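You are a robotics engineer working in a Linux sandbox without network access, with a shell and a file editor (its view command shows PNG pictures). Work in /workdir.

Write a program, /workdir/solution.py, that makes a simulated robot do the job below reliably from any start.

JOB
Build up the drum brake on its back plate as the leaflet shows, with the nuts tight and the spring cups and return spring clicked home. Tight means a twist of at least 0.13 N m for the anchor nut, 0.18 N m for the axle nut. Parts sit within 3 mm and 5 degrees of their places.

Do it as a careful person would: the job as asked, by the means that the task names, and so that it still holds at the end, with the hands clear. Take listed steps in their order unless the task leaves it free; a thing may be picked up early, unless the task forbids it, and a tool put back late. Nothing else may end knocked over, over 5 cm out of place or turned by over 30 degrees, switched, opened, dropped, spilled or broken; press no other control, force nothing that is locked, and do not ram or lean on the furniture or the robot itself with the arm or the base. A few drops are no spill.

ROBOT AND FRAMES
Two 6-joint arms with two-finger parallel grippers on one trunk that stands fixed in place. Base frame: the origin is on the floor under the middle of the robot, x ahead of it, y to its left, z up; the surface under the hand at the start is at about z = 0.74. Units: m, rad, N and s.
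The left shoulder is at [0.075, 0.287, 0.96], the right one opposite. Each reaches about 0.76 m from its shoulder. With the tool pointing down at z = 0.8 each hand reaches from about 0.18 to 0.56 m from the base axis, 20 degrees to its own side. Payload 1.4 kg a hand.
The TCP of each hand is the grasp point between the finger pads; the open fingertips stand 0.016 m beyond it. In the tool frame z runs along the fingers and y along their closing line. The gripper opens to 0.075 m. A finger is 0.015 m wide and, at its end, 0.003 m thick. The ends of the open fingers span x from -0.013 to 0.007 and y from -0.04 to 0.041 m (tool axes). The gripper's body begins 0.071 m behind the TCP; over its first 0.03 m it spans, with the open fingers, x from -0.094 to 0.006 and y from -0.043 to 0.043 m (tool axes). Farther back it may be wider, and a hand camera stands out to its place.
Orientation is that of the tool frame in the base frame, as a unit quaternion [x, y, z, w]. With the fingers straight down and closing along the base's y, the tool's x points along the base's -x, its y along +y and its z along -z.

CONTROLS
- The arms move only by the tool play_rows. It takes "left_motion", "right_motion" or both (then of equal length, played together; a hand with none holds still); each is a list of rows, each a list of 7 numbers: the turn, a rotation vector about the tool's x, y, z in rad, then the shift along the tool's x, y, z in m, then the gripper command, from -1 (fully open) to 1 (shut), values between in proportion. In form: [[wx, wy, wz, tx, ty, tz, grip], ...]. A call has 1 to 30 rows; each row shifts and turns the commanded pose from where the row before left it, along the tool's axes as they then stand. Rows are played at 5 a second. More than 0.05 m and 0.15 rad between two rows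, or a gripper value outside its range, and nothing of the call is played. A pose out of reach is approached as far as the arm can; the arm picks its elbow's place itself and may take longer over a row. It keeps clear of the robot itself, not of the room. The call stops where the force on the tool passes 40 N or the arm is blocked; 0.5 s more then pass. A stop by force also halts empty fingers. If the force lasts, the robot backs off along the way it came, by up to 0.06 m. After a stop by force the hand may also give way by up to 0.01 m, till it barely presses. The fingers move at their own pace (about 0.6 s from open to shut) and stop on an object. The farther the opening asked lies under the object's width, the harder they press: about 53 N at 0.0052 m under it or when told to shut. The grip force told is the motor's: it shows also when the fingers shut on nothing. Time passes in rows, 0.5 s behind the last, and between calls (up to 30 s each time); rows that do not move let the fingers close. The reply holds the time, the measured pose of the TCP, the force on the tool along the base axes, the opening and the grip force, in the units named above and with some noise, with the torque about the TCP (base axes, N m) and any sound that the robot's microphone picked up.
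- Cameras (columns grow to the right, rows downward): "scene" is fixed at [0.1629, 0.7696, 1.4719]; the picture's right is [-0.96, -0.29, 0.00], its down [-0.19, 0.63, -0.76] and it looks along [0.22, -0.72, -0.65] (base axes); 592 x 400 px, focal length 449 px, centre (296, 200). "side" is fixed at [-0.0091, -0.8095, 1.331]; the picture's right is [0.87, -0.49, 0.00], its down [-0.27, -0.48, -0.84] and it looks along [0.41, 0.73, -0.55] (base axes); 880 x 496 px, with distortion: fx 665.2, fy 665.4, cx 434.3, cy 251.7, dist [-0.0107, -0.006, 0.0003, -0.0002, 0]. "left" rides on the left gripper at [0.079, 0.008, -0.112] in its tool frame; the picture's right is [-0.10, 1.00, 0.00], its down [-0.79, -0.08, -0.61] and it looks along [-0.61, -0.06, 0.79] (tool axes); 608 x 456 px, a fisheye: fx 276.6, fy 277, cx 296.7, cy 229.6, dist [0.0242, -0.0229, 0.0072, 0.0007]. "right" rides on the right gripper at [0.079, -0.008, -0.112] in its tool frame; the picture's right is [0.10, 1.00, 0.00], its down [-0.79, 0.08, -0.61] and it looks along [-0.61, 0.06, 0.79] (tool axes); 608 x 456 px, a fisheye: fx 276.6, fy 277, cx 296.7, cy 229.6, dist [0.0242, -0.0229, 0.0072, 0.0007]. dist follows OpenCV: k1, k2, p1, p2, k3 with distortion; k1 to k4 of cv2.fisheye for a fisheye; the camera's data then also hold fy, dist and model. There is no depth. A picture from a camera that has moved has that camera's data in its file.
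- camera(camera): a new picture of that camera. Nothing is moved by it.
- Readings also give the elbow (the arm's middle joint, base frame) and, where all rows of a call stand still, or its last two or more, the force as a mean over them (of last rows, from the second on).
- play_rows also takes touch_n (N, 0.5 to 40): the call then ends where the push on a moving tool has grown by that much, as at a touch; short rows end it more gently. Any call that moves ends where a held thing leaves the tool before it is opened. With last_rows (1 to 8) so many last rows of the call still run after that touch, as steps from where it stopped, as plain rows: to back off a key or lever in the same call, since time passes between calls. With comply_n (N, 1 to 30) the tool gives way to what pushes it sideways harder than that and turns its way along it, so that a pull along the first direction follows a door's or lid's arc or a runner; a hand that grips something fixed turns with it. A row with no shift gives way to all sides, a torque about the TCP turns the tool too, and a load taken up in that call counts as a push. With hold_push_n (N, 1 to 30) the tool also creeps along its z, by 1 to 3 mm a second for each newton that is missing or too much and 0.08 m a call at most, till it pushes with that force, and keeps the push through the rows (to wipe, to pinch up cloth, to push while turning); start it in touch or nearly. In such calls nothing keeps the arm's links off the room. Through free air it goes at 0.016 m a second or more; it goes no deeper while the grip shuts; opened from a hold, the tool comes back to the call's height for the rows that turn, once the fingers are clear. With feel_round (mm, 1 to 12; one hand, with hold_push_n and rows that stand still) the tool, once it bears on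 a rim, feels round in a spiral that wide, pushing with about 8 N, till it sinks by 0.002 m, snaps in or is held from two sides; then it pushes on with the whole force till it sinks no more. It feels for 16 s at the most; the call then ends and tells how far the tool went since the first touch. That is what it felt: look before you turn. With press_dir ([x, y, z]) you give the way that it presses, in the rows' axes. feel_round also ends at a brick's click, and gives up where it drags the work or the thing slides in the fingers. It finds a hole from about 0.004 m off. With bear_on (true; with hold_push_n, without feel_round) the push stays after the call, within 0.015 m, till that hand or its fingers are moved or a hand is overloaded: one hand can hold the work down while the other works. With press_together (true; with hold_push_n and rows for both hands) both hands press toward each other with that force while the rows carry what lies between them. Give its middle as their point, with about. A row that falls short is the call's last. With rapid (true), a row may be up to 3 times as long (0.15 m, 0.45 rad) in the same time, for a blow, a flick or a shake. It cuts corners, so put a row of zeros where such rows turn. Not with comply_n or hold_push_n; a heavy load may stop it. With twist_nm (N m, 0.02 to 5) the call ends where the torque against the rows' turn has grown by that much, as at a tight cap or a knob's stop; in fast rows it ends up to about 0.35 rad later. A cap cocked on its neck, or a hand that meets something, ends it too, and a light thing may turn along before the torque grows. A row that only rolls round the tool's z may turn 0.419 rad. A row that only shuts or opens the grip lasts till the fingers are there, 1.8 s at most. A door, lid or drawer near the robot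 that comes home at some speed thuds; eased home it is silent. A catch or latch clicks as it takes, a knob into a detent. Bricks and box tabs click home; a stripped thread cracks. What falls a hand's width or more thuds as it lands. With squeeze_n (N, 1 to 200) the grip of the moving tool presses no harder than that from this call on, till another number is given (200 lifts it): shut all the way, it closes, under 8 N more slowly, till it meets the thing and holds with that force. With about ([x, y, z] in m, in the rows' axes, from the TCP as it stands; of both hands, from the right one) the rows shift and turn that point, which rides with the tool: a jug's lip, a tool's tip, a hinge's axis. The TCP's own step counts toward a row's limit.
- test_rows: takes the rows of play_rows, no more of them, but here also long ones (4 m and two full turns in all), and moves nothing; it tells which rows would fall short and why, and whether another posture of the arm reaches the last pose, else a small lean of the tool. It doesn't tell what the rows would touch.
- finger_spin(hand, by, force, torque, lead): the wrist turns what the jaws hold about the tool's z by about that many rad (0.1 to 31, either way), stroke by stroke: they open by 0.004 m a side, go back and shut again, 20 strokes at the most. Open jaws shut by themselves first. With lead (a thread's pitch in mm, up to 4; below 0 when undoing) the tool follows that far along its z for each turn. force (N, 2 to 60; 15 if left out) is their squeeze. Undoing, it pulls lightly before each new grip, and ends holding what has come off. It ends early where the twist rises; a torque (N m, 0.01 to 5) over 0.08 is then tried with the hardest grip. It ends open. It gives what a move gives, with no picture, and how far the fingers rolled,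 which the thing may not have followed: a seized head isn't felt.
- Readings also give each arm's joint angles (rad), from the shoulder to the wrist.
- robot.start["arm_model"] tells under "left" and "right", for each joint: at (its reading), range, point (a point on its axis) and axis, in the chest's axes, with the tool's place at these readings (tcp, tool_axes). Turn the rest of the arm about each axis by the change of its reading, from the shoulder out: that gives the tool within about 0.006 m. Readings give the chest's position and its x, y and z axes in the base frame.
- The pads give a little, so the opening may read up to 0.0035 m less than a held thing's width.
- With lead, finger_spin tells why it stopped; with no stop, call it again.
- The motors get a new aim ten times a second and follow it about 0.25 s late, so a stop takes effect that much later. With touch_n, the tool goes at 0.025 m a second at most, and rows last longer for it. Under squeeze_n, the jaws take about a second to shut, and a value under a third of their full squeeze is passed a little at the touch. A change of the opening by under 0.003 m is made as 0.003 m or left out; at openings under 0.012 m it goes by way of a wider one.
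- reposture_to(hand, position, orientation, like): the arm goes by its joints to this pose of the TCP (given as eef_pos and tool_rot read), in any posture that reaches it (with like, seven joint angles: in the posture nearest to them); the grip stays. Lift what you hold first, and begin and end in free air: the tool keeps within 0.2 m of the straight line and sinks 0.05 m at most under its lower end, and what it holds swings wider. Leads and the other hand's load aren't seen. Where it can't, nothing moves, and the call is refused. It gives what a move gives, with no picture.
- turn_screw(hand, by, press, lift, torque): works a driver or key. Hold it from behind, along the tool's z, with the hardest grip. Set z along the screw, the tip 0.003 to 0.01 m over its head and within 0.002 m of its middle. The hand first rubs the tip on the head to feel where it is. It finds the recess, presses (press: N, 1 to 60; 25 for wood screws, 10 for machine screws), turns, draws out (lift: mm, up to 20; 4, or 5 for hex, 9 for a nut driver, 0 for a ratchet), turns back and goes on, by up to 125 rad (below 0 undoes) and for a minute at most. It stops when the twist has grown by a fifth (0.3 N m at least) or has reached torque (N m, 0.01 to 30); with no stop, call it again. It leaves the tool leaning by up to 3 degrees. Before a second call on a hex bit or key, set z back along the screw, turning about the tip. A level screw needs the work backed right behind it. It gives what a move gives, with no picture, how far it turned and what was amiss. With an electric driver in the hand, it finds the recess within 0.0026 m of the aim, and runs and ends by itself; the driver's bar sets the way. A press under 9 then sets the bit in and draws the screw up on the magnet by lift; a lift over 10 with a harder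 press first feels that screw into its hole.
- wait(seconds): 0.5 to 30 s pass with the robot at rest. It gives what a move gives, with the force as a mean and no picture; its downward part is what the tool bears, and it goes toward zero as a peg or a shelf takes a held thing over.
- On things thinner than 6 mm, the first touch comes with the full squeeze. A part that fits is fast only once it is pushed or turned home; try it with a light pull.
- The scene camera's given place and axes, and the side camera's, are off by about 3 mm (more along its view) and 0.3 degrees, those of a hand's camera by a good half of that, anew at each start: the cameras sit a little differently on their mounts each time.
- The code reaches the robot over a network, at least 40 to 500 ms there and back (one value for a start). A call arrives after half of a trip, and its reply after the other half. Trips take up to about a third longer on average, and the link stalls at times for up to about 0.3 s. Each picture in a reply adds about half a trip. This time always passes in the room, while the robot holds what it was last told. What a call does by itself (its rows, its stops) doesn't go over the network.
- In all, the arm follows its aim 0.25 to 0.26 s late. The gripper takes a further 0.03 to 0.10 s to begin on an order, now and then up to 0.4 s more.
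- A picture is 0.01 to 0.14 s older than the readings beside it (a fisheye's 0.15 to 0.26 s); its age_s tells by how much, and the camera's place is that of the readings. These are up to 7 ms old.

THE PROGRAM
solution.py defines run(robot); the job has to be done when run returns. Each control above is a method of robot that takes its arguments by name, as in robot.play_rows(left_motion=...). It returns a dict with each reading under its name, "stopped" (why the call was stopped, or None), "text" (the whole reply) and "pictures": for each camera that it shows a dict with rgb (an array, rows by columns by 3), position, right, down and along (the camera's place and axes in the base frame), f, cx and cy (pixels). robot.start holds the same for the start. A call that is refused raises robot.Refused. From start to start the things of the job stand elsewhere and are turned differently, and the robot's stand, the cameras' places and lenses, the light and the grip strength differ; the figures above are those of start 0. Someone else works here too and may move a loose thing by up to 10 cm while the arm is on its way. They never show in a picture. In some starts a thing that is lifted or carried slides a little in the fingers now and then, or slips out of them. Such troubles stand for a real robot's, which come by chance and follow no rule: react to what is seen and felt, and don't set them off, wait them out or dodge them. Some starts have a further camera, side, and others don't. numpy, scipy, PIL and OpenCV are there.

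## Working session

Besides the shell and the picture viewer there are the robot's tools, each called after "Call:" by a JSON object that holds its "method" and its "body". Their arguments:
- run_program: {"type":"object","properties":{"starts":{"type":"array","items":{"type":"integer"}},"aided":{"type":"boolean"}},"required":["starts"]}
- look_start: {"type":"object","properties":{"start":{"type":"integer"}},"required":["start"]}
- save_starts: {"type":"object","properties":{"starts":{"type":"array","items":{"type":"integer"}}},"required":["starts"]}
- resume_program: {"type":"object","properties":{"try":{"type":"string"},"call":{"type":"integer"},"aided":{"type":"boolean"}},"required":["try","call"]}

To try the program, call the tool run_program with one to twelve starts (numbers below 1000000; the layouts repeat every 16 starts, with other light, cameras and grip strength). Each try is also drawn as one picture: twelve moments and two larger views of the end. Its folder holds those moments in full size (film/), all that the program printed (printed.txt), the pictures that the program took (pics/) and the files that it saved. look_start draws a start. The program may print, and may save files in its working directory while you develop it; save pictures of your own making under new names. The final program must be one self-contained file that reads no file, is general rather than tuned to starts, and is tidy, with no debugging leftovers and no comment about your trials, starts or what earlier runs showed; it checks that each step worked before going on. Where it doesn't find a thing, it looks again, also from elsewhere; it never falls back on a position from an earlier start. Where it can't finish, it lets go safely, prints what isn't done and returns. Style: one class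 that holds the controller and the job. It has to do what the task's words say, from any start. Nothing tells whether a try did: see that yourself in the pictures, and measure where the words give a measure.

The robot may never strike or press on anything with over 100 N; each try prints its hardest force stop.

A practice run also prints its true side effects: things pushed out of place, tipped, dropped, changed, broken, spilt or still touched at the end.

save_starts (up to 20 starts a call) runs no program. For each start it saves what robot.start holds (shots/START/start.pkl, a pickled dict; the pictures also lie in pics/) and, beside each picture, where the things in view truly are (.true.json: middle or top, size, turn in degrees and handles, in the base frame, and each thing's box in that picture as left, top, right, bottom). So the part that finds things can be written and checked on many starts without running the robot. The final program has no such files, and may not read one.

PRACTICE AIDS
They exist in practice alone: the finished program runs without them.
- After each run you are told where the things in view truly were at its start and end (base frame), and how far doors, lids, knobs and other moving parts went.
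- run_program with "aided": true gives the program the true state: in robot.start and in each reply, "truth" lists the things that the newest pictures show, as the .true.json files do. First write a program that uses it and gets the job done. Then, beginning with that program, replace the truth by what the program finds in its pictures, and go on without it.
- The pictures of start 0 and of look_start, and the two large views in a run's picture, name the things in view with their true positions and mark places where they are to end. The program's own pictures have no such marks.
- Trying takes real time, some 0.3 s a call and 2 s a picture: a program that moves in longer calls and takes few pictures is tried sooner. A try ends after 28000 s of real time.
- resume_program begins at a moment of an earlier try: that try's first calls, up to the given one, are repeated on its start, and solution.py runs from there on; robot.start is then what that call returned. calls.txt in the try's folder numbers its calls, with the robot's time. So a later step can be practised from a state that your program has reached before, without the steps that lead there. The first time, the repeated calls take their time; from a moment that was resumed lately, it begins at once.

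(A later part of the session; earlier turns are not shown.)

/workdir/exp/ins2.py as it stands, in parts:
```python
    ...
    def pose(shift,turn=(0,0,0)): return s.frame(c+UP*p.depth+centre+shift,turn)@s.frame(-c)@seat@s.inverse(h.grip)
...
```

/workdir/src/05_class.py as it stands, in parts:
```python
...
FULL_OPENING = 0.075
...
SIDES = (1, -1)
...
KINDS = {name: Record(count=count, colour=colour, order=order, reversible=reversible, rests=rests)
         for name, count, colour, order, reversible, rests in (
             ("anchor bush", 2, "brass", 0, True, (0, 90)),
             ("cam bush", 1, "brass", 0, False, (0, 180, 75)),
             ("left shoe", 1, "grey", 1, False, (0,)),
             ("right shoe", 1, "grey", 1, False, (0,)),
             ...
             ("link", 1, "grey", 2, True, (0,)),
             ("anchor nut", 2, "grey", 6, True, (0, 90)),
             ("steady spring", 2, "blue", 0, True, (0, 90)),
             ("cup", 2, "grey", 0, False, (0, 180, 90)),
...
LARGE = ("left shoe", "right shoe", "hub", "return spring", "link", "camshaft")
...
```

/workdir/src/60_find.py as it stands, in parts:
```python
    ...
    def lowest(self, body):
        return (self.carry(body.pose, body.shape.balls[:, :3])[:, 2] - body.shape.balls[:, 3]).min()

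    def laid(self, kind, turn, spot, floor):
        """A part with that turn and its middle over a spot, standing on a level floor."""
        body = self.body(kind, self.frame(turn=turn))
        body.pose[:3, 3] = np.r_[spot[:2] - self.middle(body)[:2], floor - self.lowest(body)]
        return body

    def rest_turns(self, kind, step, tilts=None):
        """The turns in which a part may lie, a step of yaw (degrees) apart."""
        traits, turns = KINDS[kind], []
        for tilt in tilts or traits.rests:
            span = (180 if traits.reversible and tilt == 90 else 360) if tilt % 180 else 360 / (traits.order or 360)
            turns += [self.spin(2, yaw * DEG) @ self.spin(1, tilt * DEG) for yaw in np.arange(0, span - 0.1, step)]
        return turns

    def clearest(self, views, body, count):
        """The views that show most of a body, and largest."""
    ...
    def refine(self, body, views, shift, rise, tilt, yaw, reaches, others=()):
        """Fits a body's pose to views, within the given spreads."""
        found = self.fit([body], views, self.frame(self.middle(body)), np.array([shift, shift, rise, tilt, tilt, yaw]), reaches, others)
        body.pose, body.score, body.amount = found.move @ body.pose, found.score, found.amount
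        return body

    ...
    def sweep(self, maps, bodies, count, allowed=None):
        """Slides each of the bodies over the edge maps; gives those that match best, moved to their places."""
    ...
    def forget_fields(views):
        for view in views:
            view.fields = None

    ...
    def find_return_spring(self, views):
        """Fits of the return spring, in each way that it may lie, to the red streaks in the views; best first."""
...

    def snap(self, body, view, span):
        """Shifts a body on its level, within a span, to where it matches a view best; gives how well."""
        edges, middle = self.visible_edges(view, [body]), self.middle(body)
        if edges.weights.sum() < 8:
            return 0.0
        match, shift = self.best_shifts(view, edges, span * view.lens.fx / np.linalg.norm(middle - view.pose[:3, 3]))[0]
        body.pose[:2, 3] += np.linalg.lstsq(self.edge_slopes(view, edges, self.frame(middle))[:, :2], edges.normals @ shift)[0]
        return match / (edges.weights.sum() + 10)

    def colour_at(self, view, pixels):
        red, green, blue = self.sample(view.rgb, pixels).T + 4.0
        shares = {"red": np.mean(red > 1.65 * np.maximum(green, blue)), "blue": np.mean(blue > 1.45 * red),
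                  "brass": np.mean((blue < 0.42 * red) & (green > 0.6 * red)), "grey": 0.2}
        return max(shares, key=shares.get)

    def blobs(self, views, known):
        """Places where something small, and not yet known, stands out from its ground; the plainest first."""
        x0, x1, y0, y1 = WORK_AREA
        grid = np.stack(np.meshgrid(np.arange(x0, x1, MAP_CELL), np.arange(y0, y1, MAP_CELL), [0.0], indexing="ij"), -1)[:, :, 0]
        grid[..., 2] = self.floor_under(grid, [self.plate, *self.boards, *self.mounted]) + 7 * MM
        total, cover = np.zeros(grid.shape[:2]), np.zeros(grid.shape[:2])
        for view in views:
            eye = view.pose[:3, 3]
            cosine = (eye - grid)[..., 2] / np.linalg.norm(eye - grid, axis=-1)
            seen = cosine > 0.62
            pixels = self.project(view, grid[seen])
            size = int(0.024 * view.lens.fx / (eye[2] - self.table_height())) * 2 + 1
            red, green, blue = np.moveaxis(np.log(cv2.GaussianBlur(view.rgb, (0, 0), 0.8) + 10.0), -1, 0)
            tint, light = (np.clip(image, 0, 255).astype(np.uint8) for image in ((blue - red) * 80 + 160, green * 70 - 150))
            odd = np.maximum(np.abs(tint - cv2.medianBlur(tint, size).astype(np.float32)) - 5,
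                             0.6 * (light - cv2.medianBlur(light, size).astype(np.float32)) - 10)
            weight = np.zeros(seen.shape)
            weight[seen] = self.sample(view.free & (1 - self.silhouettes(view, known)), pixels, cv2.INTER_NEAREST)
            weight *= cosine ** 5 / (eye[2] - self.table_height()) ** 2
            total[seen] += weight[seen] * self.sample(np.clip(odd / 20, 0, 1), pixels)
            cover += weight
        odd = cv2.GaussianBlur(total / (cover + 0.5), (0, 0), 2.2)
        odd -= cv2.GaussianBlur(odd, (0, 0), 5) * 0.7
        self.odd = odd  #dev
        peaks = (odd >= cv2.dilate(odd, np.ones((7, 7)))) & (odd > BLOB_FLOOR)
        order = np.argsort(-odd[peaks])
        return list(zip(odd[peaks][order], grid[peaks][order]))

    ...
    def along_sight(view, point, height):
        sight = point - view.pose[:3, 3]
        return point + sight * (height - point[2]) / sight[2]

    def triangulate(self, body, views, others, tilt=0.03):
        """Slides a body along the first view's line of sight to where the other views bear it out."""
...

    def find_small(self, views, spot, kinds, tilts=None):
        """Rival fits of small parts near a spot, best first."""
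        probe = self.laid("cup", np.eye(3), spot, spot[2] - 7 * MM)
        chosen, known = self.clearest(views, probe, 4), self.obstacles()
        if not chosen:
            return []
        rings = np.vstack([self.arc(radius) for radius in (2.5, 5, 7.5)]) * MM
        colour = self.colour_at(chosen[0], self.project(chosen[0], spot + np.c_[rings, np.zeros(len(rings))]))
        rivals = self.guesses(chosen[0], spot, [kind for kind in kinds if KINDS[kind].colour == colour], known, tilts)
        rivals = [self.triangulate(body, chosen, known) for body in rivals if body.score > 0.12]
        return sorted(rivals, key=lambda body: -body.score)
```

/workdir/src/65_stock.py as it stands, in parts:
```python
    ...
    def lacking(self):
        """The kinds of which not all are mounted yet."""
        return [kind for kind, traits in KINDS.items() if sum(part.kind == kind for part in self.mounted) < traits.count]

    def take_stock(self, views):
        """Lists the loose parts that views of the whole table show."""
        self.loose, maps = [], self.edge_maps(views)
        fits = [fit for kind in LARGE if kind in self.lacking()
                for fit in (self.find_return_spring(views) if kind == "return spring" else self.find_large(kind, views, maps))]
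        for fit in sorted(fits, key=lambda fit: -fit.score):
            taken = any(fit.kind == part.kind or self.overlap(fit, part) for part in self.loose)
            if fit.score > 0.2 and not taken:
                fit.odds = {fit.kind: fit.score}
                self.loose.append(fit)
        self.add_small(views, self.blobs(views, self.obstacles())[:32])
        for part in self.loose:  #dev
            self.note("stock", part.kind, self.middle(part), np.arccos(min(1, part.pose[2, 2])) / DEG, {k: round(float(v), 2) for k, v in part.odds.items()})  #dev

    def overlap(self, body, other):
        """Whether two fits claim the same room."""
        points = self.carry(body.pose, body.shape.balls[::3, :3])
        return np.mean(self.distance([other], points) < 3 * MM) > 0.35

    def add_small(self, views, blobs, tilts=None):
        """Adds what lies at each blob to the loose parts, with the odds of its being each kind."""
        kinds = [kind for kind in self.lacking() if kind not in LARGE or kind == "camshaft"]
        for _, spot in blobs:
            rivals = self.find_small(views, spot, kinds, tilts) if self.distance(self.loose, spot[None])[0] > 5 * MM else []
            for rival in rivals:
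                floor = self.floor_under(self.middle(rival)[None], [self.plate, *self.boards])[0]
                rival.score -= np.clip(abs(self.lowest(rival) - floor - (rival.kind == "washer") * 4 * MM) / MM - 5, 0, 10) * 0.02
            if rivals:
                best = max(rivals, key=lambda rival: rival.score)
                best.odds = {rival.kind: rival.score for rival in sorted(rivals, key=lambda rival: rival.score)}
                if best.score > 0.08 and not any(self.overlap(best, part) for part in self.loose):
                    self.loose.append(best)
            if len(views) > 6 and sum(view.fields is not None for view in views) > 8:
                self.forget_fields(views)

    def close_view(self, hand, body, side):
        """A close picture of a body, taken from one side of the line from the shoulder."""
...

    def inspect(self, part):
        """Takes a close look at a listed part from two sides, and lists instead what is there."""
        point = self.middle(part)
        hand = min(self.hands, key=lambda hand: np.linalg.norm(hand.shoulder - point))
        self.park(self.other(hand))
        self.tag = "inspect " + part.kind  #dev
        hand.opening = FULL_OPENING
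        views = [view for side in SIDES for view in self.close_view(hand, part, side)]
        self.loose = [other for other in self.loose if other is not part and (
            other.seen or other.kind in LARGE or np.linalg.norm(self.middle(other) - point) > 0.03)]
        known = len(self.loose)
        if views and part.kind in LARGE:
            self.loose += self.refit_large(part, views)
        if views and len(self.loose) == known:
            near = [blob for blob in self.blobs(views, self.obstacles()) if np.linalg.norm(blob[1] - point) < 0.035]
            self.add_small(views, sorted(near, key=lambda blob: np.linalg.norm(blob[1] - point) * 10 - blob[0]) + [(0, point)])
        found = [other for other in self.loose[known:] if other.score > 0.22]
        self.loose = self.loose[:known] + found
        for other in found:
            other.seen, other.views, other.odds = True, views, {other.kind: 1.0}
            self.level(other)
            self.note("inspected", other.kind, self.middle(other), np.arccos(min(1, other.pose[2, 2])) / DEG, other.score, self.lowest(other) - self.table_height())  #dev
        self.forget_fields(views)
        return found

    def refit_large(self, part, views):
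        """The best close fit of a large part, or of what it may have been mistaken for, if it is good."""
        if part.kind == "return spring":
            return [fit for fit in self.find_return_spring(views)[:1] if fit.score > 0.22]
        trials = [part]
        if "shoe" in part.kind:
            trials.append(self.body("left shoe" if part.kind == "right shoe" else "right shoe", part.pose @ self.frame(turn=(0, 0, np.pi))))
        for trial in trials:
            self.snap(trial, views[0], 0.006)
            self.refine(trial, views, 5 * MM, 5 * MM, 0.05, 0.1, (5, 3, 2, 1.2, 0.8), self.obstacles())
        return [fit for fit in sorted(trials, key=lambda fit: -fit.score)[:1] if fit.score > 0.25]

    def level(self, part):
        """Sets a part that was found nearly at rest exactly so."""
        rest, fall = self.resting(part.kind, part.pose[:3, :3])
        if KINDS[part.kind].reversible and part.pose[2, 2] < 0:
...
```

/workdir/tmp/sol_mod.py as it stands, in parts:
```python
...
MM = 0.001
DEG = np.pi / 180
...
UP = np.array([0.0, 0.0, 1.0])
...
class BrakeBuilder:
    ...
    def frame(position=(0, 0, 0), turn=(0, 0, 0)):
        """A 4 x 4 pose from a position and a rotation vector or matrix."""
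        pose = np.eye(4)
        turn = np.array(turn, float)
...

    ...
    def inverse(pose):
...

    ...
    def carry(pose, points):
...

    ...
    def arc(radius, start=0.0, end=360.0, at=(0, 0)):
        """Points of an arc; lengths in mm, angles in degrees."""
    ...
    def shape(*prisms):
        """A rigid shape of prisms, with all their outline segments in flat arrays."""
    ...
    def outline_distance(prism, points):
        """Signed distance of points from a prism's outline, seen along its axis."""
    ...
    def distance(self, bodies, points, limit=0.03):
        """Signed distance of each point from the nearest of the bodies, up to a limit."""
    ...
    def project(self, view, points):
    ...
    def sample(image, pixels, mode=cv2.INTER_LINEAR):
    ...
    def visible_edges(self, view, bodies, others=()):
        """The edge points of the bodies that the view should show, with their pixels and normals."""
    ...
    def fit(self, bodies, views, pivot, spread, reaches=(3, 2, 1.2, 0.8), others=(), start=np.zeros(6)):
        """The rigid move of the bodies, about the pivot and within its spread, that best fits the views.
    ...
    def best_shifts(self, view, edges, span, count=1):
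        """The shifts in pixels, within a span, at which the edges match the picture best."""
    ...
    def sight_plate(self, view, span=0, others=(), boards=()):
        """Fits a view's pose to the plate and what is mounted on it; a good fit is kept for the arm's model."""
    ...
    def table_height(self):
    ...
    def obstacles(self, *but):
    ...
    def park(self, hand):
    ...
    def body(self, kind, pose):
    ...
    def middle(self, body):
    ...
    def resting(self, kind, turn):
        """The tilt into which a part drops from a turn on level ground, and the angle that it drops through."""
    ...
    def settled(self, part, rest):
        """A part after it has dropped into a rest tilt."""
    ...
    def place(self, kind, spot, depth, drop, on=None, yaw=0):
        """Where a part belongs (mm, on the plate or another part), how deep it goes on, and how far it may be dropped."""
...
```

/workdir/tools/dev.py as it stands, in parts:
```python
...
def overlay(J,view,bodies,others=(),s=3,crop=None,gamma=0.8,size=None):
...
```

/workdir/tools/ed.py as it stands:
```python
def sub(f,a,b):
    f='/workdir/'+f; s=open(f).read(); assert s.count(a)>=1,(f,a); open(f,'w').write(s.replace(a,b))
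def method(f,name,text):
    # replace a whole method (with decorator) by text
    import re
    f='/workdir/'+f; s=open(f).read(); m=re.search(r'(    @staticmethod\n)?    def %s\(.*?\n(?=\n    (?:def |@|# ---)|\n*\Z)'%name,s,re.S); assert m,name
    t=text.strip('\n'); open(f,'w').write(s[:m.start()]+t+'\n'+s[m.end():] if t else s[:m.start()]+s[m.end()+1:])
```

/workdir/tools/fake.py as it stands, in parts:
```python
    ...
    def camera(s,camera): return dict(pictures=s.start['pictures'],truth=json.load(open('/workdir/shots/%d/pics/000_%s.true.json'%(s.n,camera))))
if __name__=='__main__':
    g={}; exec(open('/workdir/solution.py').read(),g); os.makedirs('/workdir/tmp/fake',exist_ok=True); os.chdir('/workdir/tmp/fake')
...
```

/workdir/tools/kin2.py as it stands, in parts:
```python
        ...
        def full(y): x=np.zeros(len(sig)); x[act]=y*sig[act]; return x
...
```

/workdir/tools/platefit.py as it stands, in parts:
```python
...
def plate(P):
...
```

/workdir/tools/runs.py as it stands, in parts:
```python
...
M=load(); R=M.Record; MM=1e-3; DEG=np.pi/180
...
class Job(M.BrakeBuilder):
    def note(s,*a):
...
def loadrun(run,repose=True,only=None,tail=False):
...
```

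```bash
cd /workdir; export OMP_NUM_THREADS=1 OPENBLAS_NUM_THREADS=1; cat > tmp/t34.py <<'E'
import sys; sys.path.insert(0,'/workdir/tools')
from runs import *
rows=[]
for s in (10,4):
    J,V,T=loadrun('runs/015_start%d'%s,repose=False,only=lambda k:k['tag'] in('lineup','in','check')); ims=[]
    print(J.plate.pose[:3,3])
    for v in V[1:4]+V[-1:]:
        h=v.hand; held=J.body(v.held,v.pose@J.inverse(h.mount)@v.grip); sg=J.sight_plate(v,6,[held]); p0=v.pose
        if sg: v.pose=J.plate.pose@sg.camera; print(v.tag,sg.score,(J.carry(v.pose@J.inverse(p0),J.middle(held))-J.middle(held))/MM)
        held=J.body(v.held,v.pose@J.inverse(h.mount)@v.grip)
        c=J.project(v,J.middle(held)).astype(int); crop=(c[0]-50,c[1]-55,c[0]+50,c[1]+35)
        ims.append(overlay(J,v,[J.plate,held],s=3,crop=crop,gamma=.6))
    rows.append(np.hstack(ims))
    if s==4: rows.append(cv2.resize(np.hstack([overlay(J,v,[J.plate],s=1,crop=(0,0,608,400),gamma=.6) for v in V[1:3]]),(1200,395)))
cv2.imwrite('tmp/m.png',np.vstack(rows))
E
python tmp/t34.py;  grep " T " runs/015_start10/log.txt | cut -d' ' -f5- | tail -4 | cut -c1-190; grep " T " runs/015_start4/log.txt | cut -d' ' -f5- | tail -4 | cut -c1-190
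```

```text
[ 0.556 -0.082  0.793]
lineup 0.41968155513797134 [ 0.302 -0.161 -0.156]
in 0.4649057306327373 [0.14  0.52  0.308]
check 0.40248677993712484 [-0.768 -0.725 -0.053]
check 0.416981242195284 [-0.399 -0.119 -0.261]
[ 0.599 -0.073  0.793]
lineup 0.3772468216103563 [-0.208  0.466  0.069]
in 0.4016635675110306 [-0.101  0.861  0.223]
check 0.38370588680595885 [-0.493 -0.295 -0.569]
check 0.39044884959847037 [-0.627 -0.196 -0.39 ]
0 no 2 23s [-1.42 -1.40] | [-1.64 -1.41 1.16] [-1.75 -2.15 1.11] [1.66 -3.61 1.00] | [3.48 -6.59 0.91]
1 no 1 20s [0.41 -2.00] | [5.81 -6.69 0.78] [1.25 -12.25 -4.43] | [6.43 -15.44 -11.44]
2 OK 0 15s [-2.17 -1.07] | [1.11 1.21 -7.43] [-0.23 -0.20 -9.12] [-0.17 -0.42 -16.16] | [0.30 0.31 -16.30]
3 OK 0 10s [0.3367 0.7545] | [0.78 0.84 -17.92] | [1.48 1.27 -18.06]
0 OK 0 11s [-0.0867 -0.2822] | [-0.94 -1.48 -9.90] | [-0.89 -0.90 -14.45]
1 OK 0 13s [1.79 1.05] | [-0.96 -0.97 -8.58] | [-0.78 -1.40 -15.31]
2 OK 0 15s [0.48 -1.69] | [-2.28 1.01 -4.79] [-0.48 -2.27 -10.55] [-0.81 -1.33 -11.99] | [-0.87 -0.86 -13.10]
3 OK 0 11s [-0.8639 -0.0125] | [-0.98 -0.99 -7.18] | [-0.64 -0.71 -14.20]
```

View /workdir/tmp/m.png

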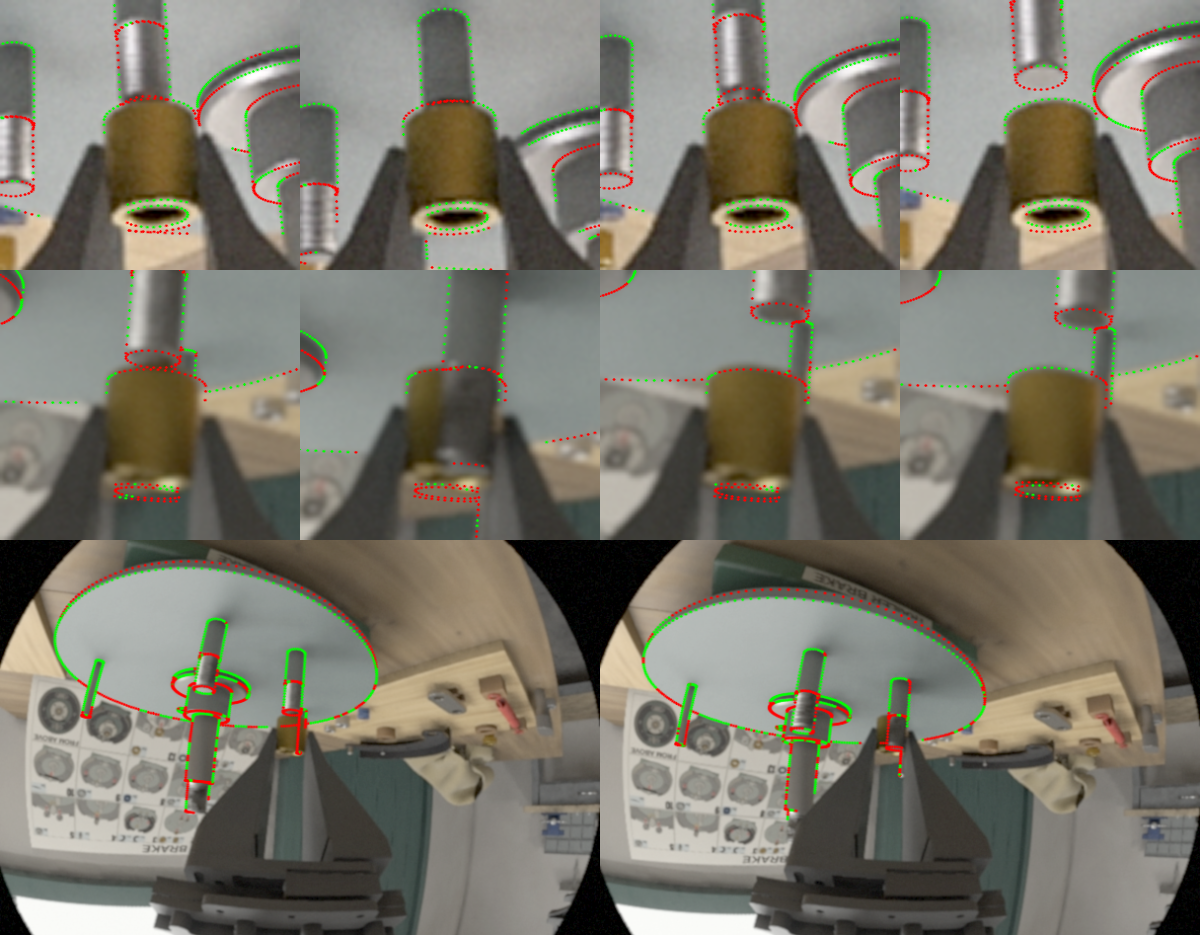

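```bash
cd /workdir; export OMP_NUM_THREADS=1 OPENBLAS_NUM_THREADS=1
cat > tmp/t35.py <<'E'
# offline test of inspections
import sys; sys.path.insert(0,'/workdir/tools')
from runs import *
import time
NAME={'anchor bush':'anchor bush','left trailer brakeshoe':'left shoe','right trailer brakeshoe':'right shoe','cam roller':'roller','blue steady spring':'steady spring','flanged cam bush':'cam bush','brake camshaft':'camshaft','anchor link':'link','alloy hub':'hub','black axle washer':'washer','spring cup':'cup','anchor nut':'anchor nut'}
def pairs(run):
    J,V,T=loadrun(run,repose=False,only=lambda k:(k['tag'] or '').startswith('inspect')); G=[]
    for v in V:
        if G and len(G[-1])==1 and G[-1][0].tag==v.tag and v.n-G[-1][0].n<=3: G[-1].append(v)
        else: G.append([v])
    return J,G
def truths(vs):
    T={}
    for v in vs:
        t=v.truth
        for x in (t['things'] if isinstance(t,dict) else t or []): T[x['name'],tuple(np.round(x['centre'],2))]=x
    return list(T.values())
if __name__=='__main__':
    ims=[]
    for run in sys.argv[1:]:
        J,G=pairs('runs/'+run)
        for vs in G:
            v=vs[0]; J.mounted=[J.body(*b) for b in v.mounted]; J.loose=[J.body(*b[:2]) for b in v.loose]
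            aim=lambda b:sum(np.linalg.norm(J.project(w,J.middle(b))-[300,235]) for w in vs)
            part=min([b for b in J.loose if b.kind==v.tag[8:]],key=aim); t0=time.time()
            found=J.examine(part,vs); T=truths(vs); out=''
            for f in found[:1]:
                t=min(T,key=lambda t:np.linalg.norm(t['centre']-J.middle(f)),default=None); d=(J.middle(f)-t['centre'])/MM if t else np.full(3,99)
                out='%-13s %.2f tilt %3.0f '%(f.kind,f.score,np.arccos(np.clip(f.pose[2,2],-1,1))/DEG)+('%s %s t%s dz %.1f'%('ok ' if NAME[t['name']]==f.kind else 'BAD',NAME[t['name']],t.get('tilt'),d[2]) if np.linalg.norm(d)<25 else '-')+' '+str(getattr(f,'rivals',''))
            print(run[4:],v.n,'%-13s ->'%part.kind,out,'%.1fs'%(time.time()-t0))
            b=found[0] if found else part
            if os.environ.get('SHOW') and (os.environ['SHOW']=='all' or str(v.n) in os.environ['SHOW'].split()):
                for w in vs:
                    im=overlay(J,w,[b],s=2,gamma=.7) if b.kind in M.LARGE else overlay(J,w,[b],s=3,size=66,gamma=.7); im=cv2.resize(im,(200,200)); cv2.putText(im,str(v.n),(2,12),0,.45,(255,0,0),1); ims.append(im)
    if ims:
        ims+=[ims[0]*0]*(-len(ims)%6); cv2.imwrite('tmp/m.png',np.vstack([np.hstack(ims[i:i+6]) for i in range(0,len(ims),6)]))
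E
python - <<'E'
import sys; sys.path.insert(0,'tools')
from ed import *
f='src/65_stock.py'
method(f,'inspect','''
    def inspect(self, part):
        """Takes a close look at a listed part from two sides, and lists instead what is there."""
        hand = min(self.hands, key=lambda hand: np.linalg.norm(hand.shoulder - self.middle(part)))
        self.park(self.other(hand))
        self.tag = "inspect " + part.kind  #dev
        hand.opening = FULL_OPENING
        return self.examine(part, [view for side in SIDES for view in self.close_view(hand, part, side)])

    def examine(self, part, views):
        """Replaces a listed part by what close views show at its place."""
        point = self.middle(part)
        self.loose = [other for other in self.loose if other is not part and (
            other.seen or other.kind in LARGE or np.linalg.norm(self.middle(other) - point) > 0.02)]
        if not views:
            return []
        rivals = self.large_rivals(part, views) if part.kind in LARGE else []
        if part.kind == "camshaft" or not any(rival.score > 0.25 for rival in rivals):
            near = [(np.linalg.norm(spot - point) * 10 - odd, spot) for odd, spot in self.blobs(views, self.obstacles())
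                    if np.linalg.norm((spot - point)[:2]) < 0.035]
            rivals += self.small_rivals(part, views, min(near, key=lambda entry: entry[0], default=(0, point))[1])
        rivals.sort(key=lambda rival: -rival.score)
        found = [rival for rival in rivals[:1] if rival.score > 0.22]
        for other in found:
            other.seen, other.odds = True, {other.kind: 1.0}
            other.rivals = " ".join("%s/%.0f:%.2f" % (r.kind, np.arccos(np.clip(r.pose[2, 2], -1, 1)) / DEG, r.score) for r in rivals[1:4])  #dev
            self.note("inspected", other.kind, self.middle(other), np.arccos(min(1, other.pose[2, 2])) / DEG, other.score, other.rivals)  #dev
        self.loose += found
        self.forget_fields(views)
        return found

    def grounded(self, body):
        """The body, set down on what is under it; flat parts may lie on the boards' stands."""
        points, flat = self.middle(body)[None], body.kind in ("link", "washer")
        if flat or "shoe" in body.kind:
            points = self.carry(body.pose, body.shape.balls[::3, :3]) * 0.85 + points * 0.15
        floor = np.percentile(self.floor_under(points, [self.plate, *self.boards], flat), 88)
        return self.body(body.kind, self.frame(UP * (floor - self.lowest(body))) @ body.pose)

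    def fit_apart(self, body, views, tilt, rise=1.3 * MM):
        """A body fitted to each view by itself, at the mean of the fits; it scores less where they disagree."""
        fits, others = [], self.obstacles()
        yaw = 0.15 if KINDS[body.kind].order or abs(body.pose[2, 2]) < 0.99 else 0
        for view in views:
            fits.append(self.body(body.kind, (fits[-1] if fits else body).pose.copy()))
            self.snap(fits[-1], view, 0.006)
            self.refine(fits[-1], [view], 3 * MM, rise, tilt, yaw, (3, 2, 1.2, 0.8), others)
        middles, weights = np.array([self.middle(fit) for fit in fits]), [max(fit.score, 0.05) ** 2 for fit in fits]
        turn = Rotation.from_matrix([fit.pose[:3, :3] for fit in fits]).mean(weights).as_matrix()
        mean = self.body(body.kind, self.frame(middles.mean(0) - turn @ body.shape.centre, turn))
        mean.score = np.mean([fit.score for fit in fits]) - 0.02 * max(np.linalg.norm(np.ptp(middles, axis=0)) / MM - 3.5, 0)
        return mean

    def large_rivals(self, part, views):
        """Close fits of a large part and of what it may have been mistaken for, lying level or as it was seen."""
        if part.kind == "return spring":
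            return self.find_return_spring(views)[:1]
        trials, rivals = [part], []
        if "shoe" in part.kind:
            trials.append(self.body("left shoe" if part.kind == "right shoe" else "right shoe", part.pose @ self.frame(turn=(0, 0, np.pi))))
        for trial in trials:
            level = self.grounded(self.settled(trial, self.resting(trial.kind, trial.pose[:3, :3])[0]))
            rivals += [self.fit_apart(level, views, 0), self.fit_apart(trial, views, 0.05, 3 * MM)]
            rivals[-1].score -= 0.05
        return rivals

    def small_rivals(self, part, views, spot):
        """Close fits of the small parts that may lie at a spot, at rest or else leaning on something."""
        colours = {self.colour_near(view, spot) for view in views}
        kinds = [kind for kind in self.small_kinds() if KINDS[kind].colour in colours]
        rivals = []
        for tilts in (None, (25, 55, 125, 155)):
            if not any(rival.score > 0.36 for rival in rivals):
                for order in (views, views[::-1])[:len(views)]:
                    for guess in self.guesses(order[0], spot, kinds, tilts):
                        rivals.append(self.fit_apart(guess, order, 0.25, 3 * MM) if tilts else self.fit_apart(guess, order, 0))
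                        rivals[-1].score -= 0.06 * bool(tilts)
        return rivals

    def small_kinds(self):
        return [kind for kind in self.lacking() if kind not in LARGE or kind == "camshaft"]
''')
method(f,'refit_large',''); method(f,'level','')
method(f,'add_small','''
    def add_small(self, views, blobs):
        """Adds what lies at each blob to the loose parts, with the odds of its being each kind."""
        for _, spot in blobs:
            rivals = self.find_small(views, spot, self.small_kinds()) if self.distance(self.loose, spot[None])[0] > 5 * MM else []
            for rival in rivals:
                rival.score -= np.clip(abs(self.lowest(rival) - self.lowest(self.grounded(rival))) / MM - 5, 0, 10) * 0.02
            if rivals:
                best = max(rivals, key=lambda rival: rival.score)
                best.odds = {rival.kind: rival.score for rival in sorted(rivals, key=lambda rival: rival.score)}
                if best.score > 0.08 and not any(self.overlap(best, part) for part in self.loose):
                    self.loose.append(best)
            if sum(view.fields is not None for view in views) > 8:
                self.forget_fields(views)
''')
f='src/60_find.py'
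method(f,'floor_under','''
    def floor_under(self, points, bodies, stands=False):
        """The height of the table, or of the bodies' broad level faces or even their low stands, under each point."""
        floor = np.full(points.shape[:-1], self.table_height())
        for body in bodies:
            for prism in body.shape.prisms:
                if prism.radius > 0.06 and prism.high - prism.low < 0.013 or stands and prism.high < 0.01:
                    over = self.outline_distance(prism, self.carry(self.inverse(body.pose), points * [1, 1, 0] + UP * body.pose[2, 3])) < 0
                    floor[over] = np.maximum(floor[over], body.pose[2, 3] + prism.high)
        return floor
''')
method(f,'snap','''
    def snap(self, body, view, span):
        """Shifts a body within a span, rather on its level than up, to where it matches a view best; gives how well."""
        edges, middle = self.visible_edges(view, [body]), self.middle(body)
        if edges.weights.sum() < 8:
            return 0.0
        match, shift = self.best_shifts(view, edges, span * view.lens.fx / np.linalg.norm(middle - view.pose[:3, 3]))[0]
        ways = np.diag([1, 1, 0.4])
        slopes = (self.project(view, middle + ways * MM) - self.project(view, middle)).T / MM
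        body.pose[:3, 3] += ways @ np.linalg.pinv(slopes) @ shift
        return match / (edges.weights.sum() + 10)
''')
method(f,'colour_at','''
    def colour_near(self, view, spot):
        rings = np.vstack([self.arc(radius) for radius in (2.5, 5, 7.5)]) * MM
        red, green, blue = self.sample(view.rgb, self.project(view, spot + np.c_[rings, np.zeros(len(rings))])).T + 4.0
        shares = {"red": np.mean(red > 1.65 * np.maximum(green, blue)), "blue": np.mean(blue > 1.45 * red),
                  "brass": np.mean((blue < 0.42 * red) & (green > 0.6 * red)), "grey": 0.2}
        return max(shares, key=shares.get)
''')
method(f,'guesses','''
    def guesses(self, view, spot, kinds, tilts=None):
        """For the likeliest kinds and ways of lying, the best match near a spot in one view."""
        trials, best = [], {}
        for kind in kinds:
            span = max(0.008, 0.4 * (self.shapes[kind].high - self.shapes[kind].low).max())
            for turn in self.rest_turns(kind, 30 if tilts else 15 if KINDS[kind].order else 22.5, tilts):
                body = self.grounded(self.laid(kind, turn, spot, 0))
                body.pose[:3, 3] += self.along_sight(view, spot, self.middle(body)[2]) - self.middle(body)
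                trials.append((self.snap(body, view, span), (kind, round(turn[2, 2], 1)), body))
        for _, manner, body in sorted(trials, key=lambda trial: -trial[0]):
            best.setdefault(manner, body)
        for body in best.values():
            body.pose[:3, 3] += self.along_sight(view, self.middle(body), self.middle(self.grounded(body))[2]) - self.middle(body)
        return list(best.values())[:6]
''')
method(f,'find_small','''
    def find_small(self, views, spot, kinds):
        """Rival fits of small parts near a spot, best first."""
        chosen, known = self.clearest(views, self.laid("cup", np.eye(3), spot, spot[2] - 7 * MM), 4), self.obstacles()
        if not chosen:
            return []
        colour = self.colour_near(chosen[0], spot)
        rivals = [self.refine(body, chosen[:1], 3 * MM, 3 * MM, 0.03, 0.2, (2, 1.2, 0.8), known)
                  for body in self.guesses(chosen[0], spot, [kind for kind in kinds if KINDS[kind].colour == colour])]
        rivals = [self.triangulate(body, chosen, known) for body in rivals if body.score > 0.12]
        return sorted(rivals, key=lambda body: -body.score)
''')
sub(f,"for tilt in tilts or traits.rests:","for tilt in [tilt for tilt in tilts or traits.rests if tilt <= 90 or not traits.reversible]:")
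E
python tmp/t35.py 013_start15 013_start1 > tmp/a.txt 2>&1 & python tmp/t35.py 013_start6 013_start10 > tmp/b.txt 2>&1; wait; cat tmp/a.txt tmp/b.txt | cut -c1-190
```

```text
start15 57 anchor bush   -> anchor bush   0.36 tilt   0 ok  anchor bush t0 dz 0.4 anchor bush/0:0.36 anchor bush/90:0.16 axle nut/90:0.15 1.2s
start15 88 anchor bush   -> anchor bush   0.38 tilt   0 ok  anchor bush t0 dz -0.7 anchor bush/0:0.38 cam bush/0:0.15 cam bush/0:0.15 1.1s
start15 114 cam bush      -> cam bush      0.31 tilt   0 ok  cam bush t0 dz 0.8 cam bush/0:0.30 cam bush/24:0.17 axle nut/0:0.17 2.6s
start15 146 left shoe     -> left shoe     0.56 tilt   0 ok  left shoe t0 dz -0.6 left shoe/1:0.52 right shoe/0:0.40 right shoe/1:0.35 0.6s
start15 205 right shoe    -> right shoe    0.54 tilt   0 ok  right shoe t0 dz -1.8 right shoe/1:0.51 left shoe/0:0.38 left shoe/2:0.35 0.6s
start15 235 camshaft      -> camshaft      0.36 tilt   0 ok  camshaft t0 dz 0.4 camshaft/0:0.36 camshaft/0:0.36 camshaft/2:0.32 1.7s
start15 240 roller        -> roller        0.37 tilt   0 ok  roller t0 dz -0.6 cup/180:0.14 cup/90:0.14 cup/0:0.09 1.6s
start15 276 roller        -> anchor nut    0.24 tilt  43 - cup/47:0.12 roller/90:0.05 roller/0:0.05 3.5s
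start15 281 anchor nut    -> anchor nut    0.60 tilt   0 - anchor nut/0:0.60 cup/180:0.25 cup/180:0.25 1.6s
start15 314 anchor nut    -> anchor nut    0.59 tilt   0 - anchor nut/0:0.59 cup/180:0.26 cup/180:0.26 1.6s
start15 319 anchor nut    -> anchor nut    0.53 tilt   0 ok  anchor nut t0 dz -2.1 anchor nut/0:0.52 cup/0:0.21 cup/0:0.21 1.8s
start15 324 cup           -> cup           0.35 tilt   0 ok  cup t0 dz 0.1 cup/0:0.35 cup/180:0.25 cup/180:0.22 3.5s
start15 328 washer        -> washer        0.47 tilt   0 ok  washer t0 dz 1.3 washer/0:0.47 cup/180:0.26 anchor nut/90:0.11 1.5s
start15 361 anchor nut    -> anchor nut    0.58 tilt   0 - anchor nut/0:0.58 cup/180:0.24 cup/180:0.24 1.6s
start15 365 cup           -> cup           0.31 tilt   0 ok  cup t0 dz -0.4 cup/0:0.31 cup/180:0.23 cup/180:0.23 3.3s
start15 370 anchor nut    -> anchor nut    0.59 tilt   0 ok  anchor nut t0 dz -1.9 anchor nut/0:0.55 cup/180:0.23 cup/180:0.22 1.6s
start15 374 roller        ->  0.1s
start15 379 roller        ->  3.4s
start15 384 cup           ->  0.2s
start15 388 cup           -> cup           0.42 tilt   0 ok  cup t0 dz 0.6 cup/0:0.42 cup/180:0.36 cup/180:0.35 1.4s
start15 393 anchor nut    -> cup           0.28 tilt  91 - cup/90:0.17 cup/72:0.16 roller/90:0.15 3.5s
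start1 55 anchor bush   -> anchor bush   0.42 tilt   0 ok  anchor bush t0 dz 0.3 anchor bush/0:0.42 cam bush/0:0.20 cam bush/0:0.19 1.1s
start1 82 anchor bush   -> anchor bush   0.38 tilt   0 ok  anchor bush t0 dz 0.7 anchor bush/0:0.38 axle nut/90:0.17 cam bush/180:0.16 1.1s
start1 115 cam bush      -> cam bush      0.41 tilt   0 ok  cam bush t0 dz -0.3 cam bush/0:0.40 cam bush/180:0.15 cam bush/180:0.14 1.0s
start1 149 left shoe     -> left shoe     0.39 tilt   7 ok  left shoe t8 dz -0.0 right shoe/8:0.29 left shoe/0:0.19 right shoe/0:0.15 0.6s
start1 212 right shoe    -> right shoe    0.49 tilt   0 ok  right shoe t0 dz 0.8 right shoe/1:0.45 left shoe/0:0.33 left shoe/2:0.29 0.5s
start1 238 camshaft      -> camshaft      0.40 tilt   0 ok  camshaft t0 dz 0.1 camshaft/0:0.39 camshaft/2:0.37 camshaft/0:0.36 1.6s
start1 252 camshaft      ->  3.5s
start1 257 washer        -> washer        0.52 tilt   0 ok  washer t0 dz 2.7 washer/0:0.52 cup/0:0.27 roller/90:0.11 1.6s
start1 290 camshaft      ->  3.4s
start1 294 washer        ->  3.3s
start1 299 roller        ->  3.3s
start1 304 anchor nut    -> anchor nut    0.29 tilt  74 - cup/101:0.26 cup/72:0.25 cup/90:0.20 3.3s
start1 337 camshaft      ->  3.5s
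start1 342 camshaft      ->  3.5s
start1 347 anchor nut    -> cup           0.29 tilt  98 - anchor nut/76:0.27 cup/75:0.24 roller/64:0.19 3.3s
Traceback (most recent call last):
  File "/workdir/tmp/t35.py", line 3, in <module>
    from runs import *
  File "/workdir/tools/runs.py", line 3, in <module>
    M=load(); R=M.Record; MM=1e-3; DEG=np.pi/180
                ^^^^^^^^
AttributeError: module 'sol_mod' has no attribute 'Record'
```

```bash
cd /workdir; ls; wc -l src/*; ls exp tools tmp runs | head -150
```

```text
exp
pics
runs
shots
solution.py
src
start0
tmp
tools
    15 src/00_head.py
   103 src/05_class.py
   170 src/10_geom.py
    59 src/15_shapes.py
   156 src/20_vision.py
   189 src/30_arm.py
   126 src/40_calib.py
   176 src/50_move.py
   290 src/60_find.py
   161 src/65_stock.py
   177 src/70_plan.py
   107 src/80_handle.py
    25 src/90_job.py
  1754 total
exp:
ident.py
ins.py
ins2.py
probe.py
stiff.py
survey.py

runs:
002_start7
003_start0
004_start0
005_start13
005_start14
005_start4
005_start5
006_start0
006_start1
006_start16
006_start3
007_start0
007_start3
007_start4
008_start0
008_start1
008_start3
008_start5
009_start12
009_start13
009_start2
009_start4
009_start7
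009_start9
010_start0
010_start1
011_start0
011_start17
012_start0
012_start21
013_start1
013_start10
013_start15
013_start6
014_start1
014_start5
015_start10
015_start15
015_start4
015_start6

tmp:
a.txt
b.txt
boards.pkl
fake
found12.pkl
found13.pkl
found2.pkl
found4.pkl
found7.pkl
found9.pkl
handview.py
kin.pkl
leaf.py
m.png
m2.png
pf0.pkl
pf1.pkl
pf16.pkl
pf3.pkl
ps.txt
sol_mod.py
springs.pkl
stock2.pkl
t1.py
t10.py
t11.py
t12.py
t13.py
t14.py
t15.py
t16.py
t17.py
t18.py
t19.py
t2.py
t20.py
t21.py
t22.py
t23.py
t24.py
t25.py
t3.py
t30.py
t31.py
t32.py
t33.py
t34.py
t35.py
t4.py
t5.py
t6.py
t7.py
t8.py
t9.py

tools:
ba0.py
ba1.py
base.py
build.py
dev.py
ed.py
fake.py
geo.py
harness.py
kin2.py
kinfit.py
layout0.py
montage.py
pfit.py
platefit.py
plot.py
runs.py
shapeba.py
```

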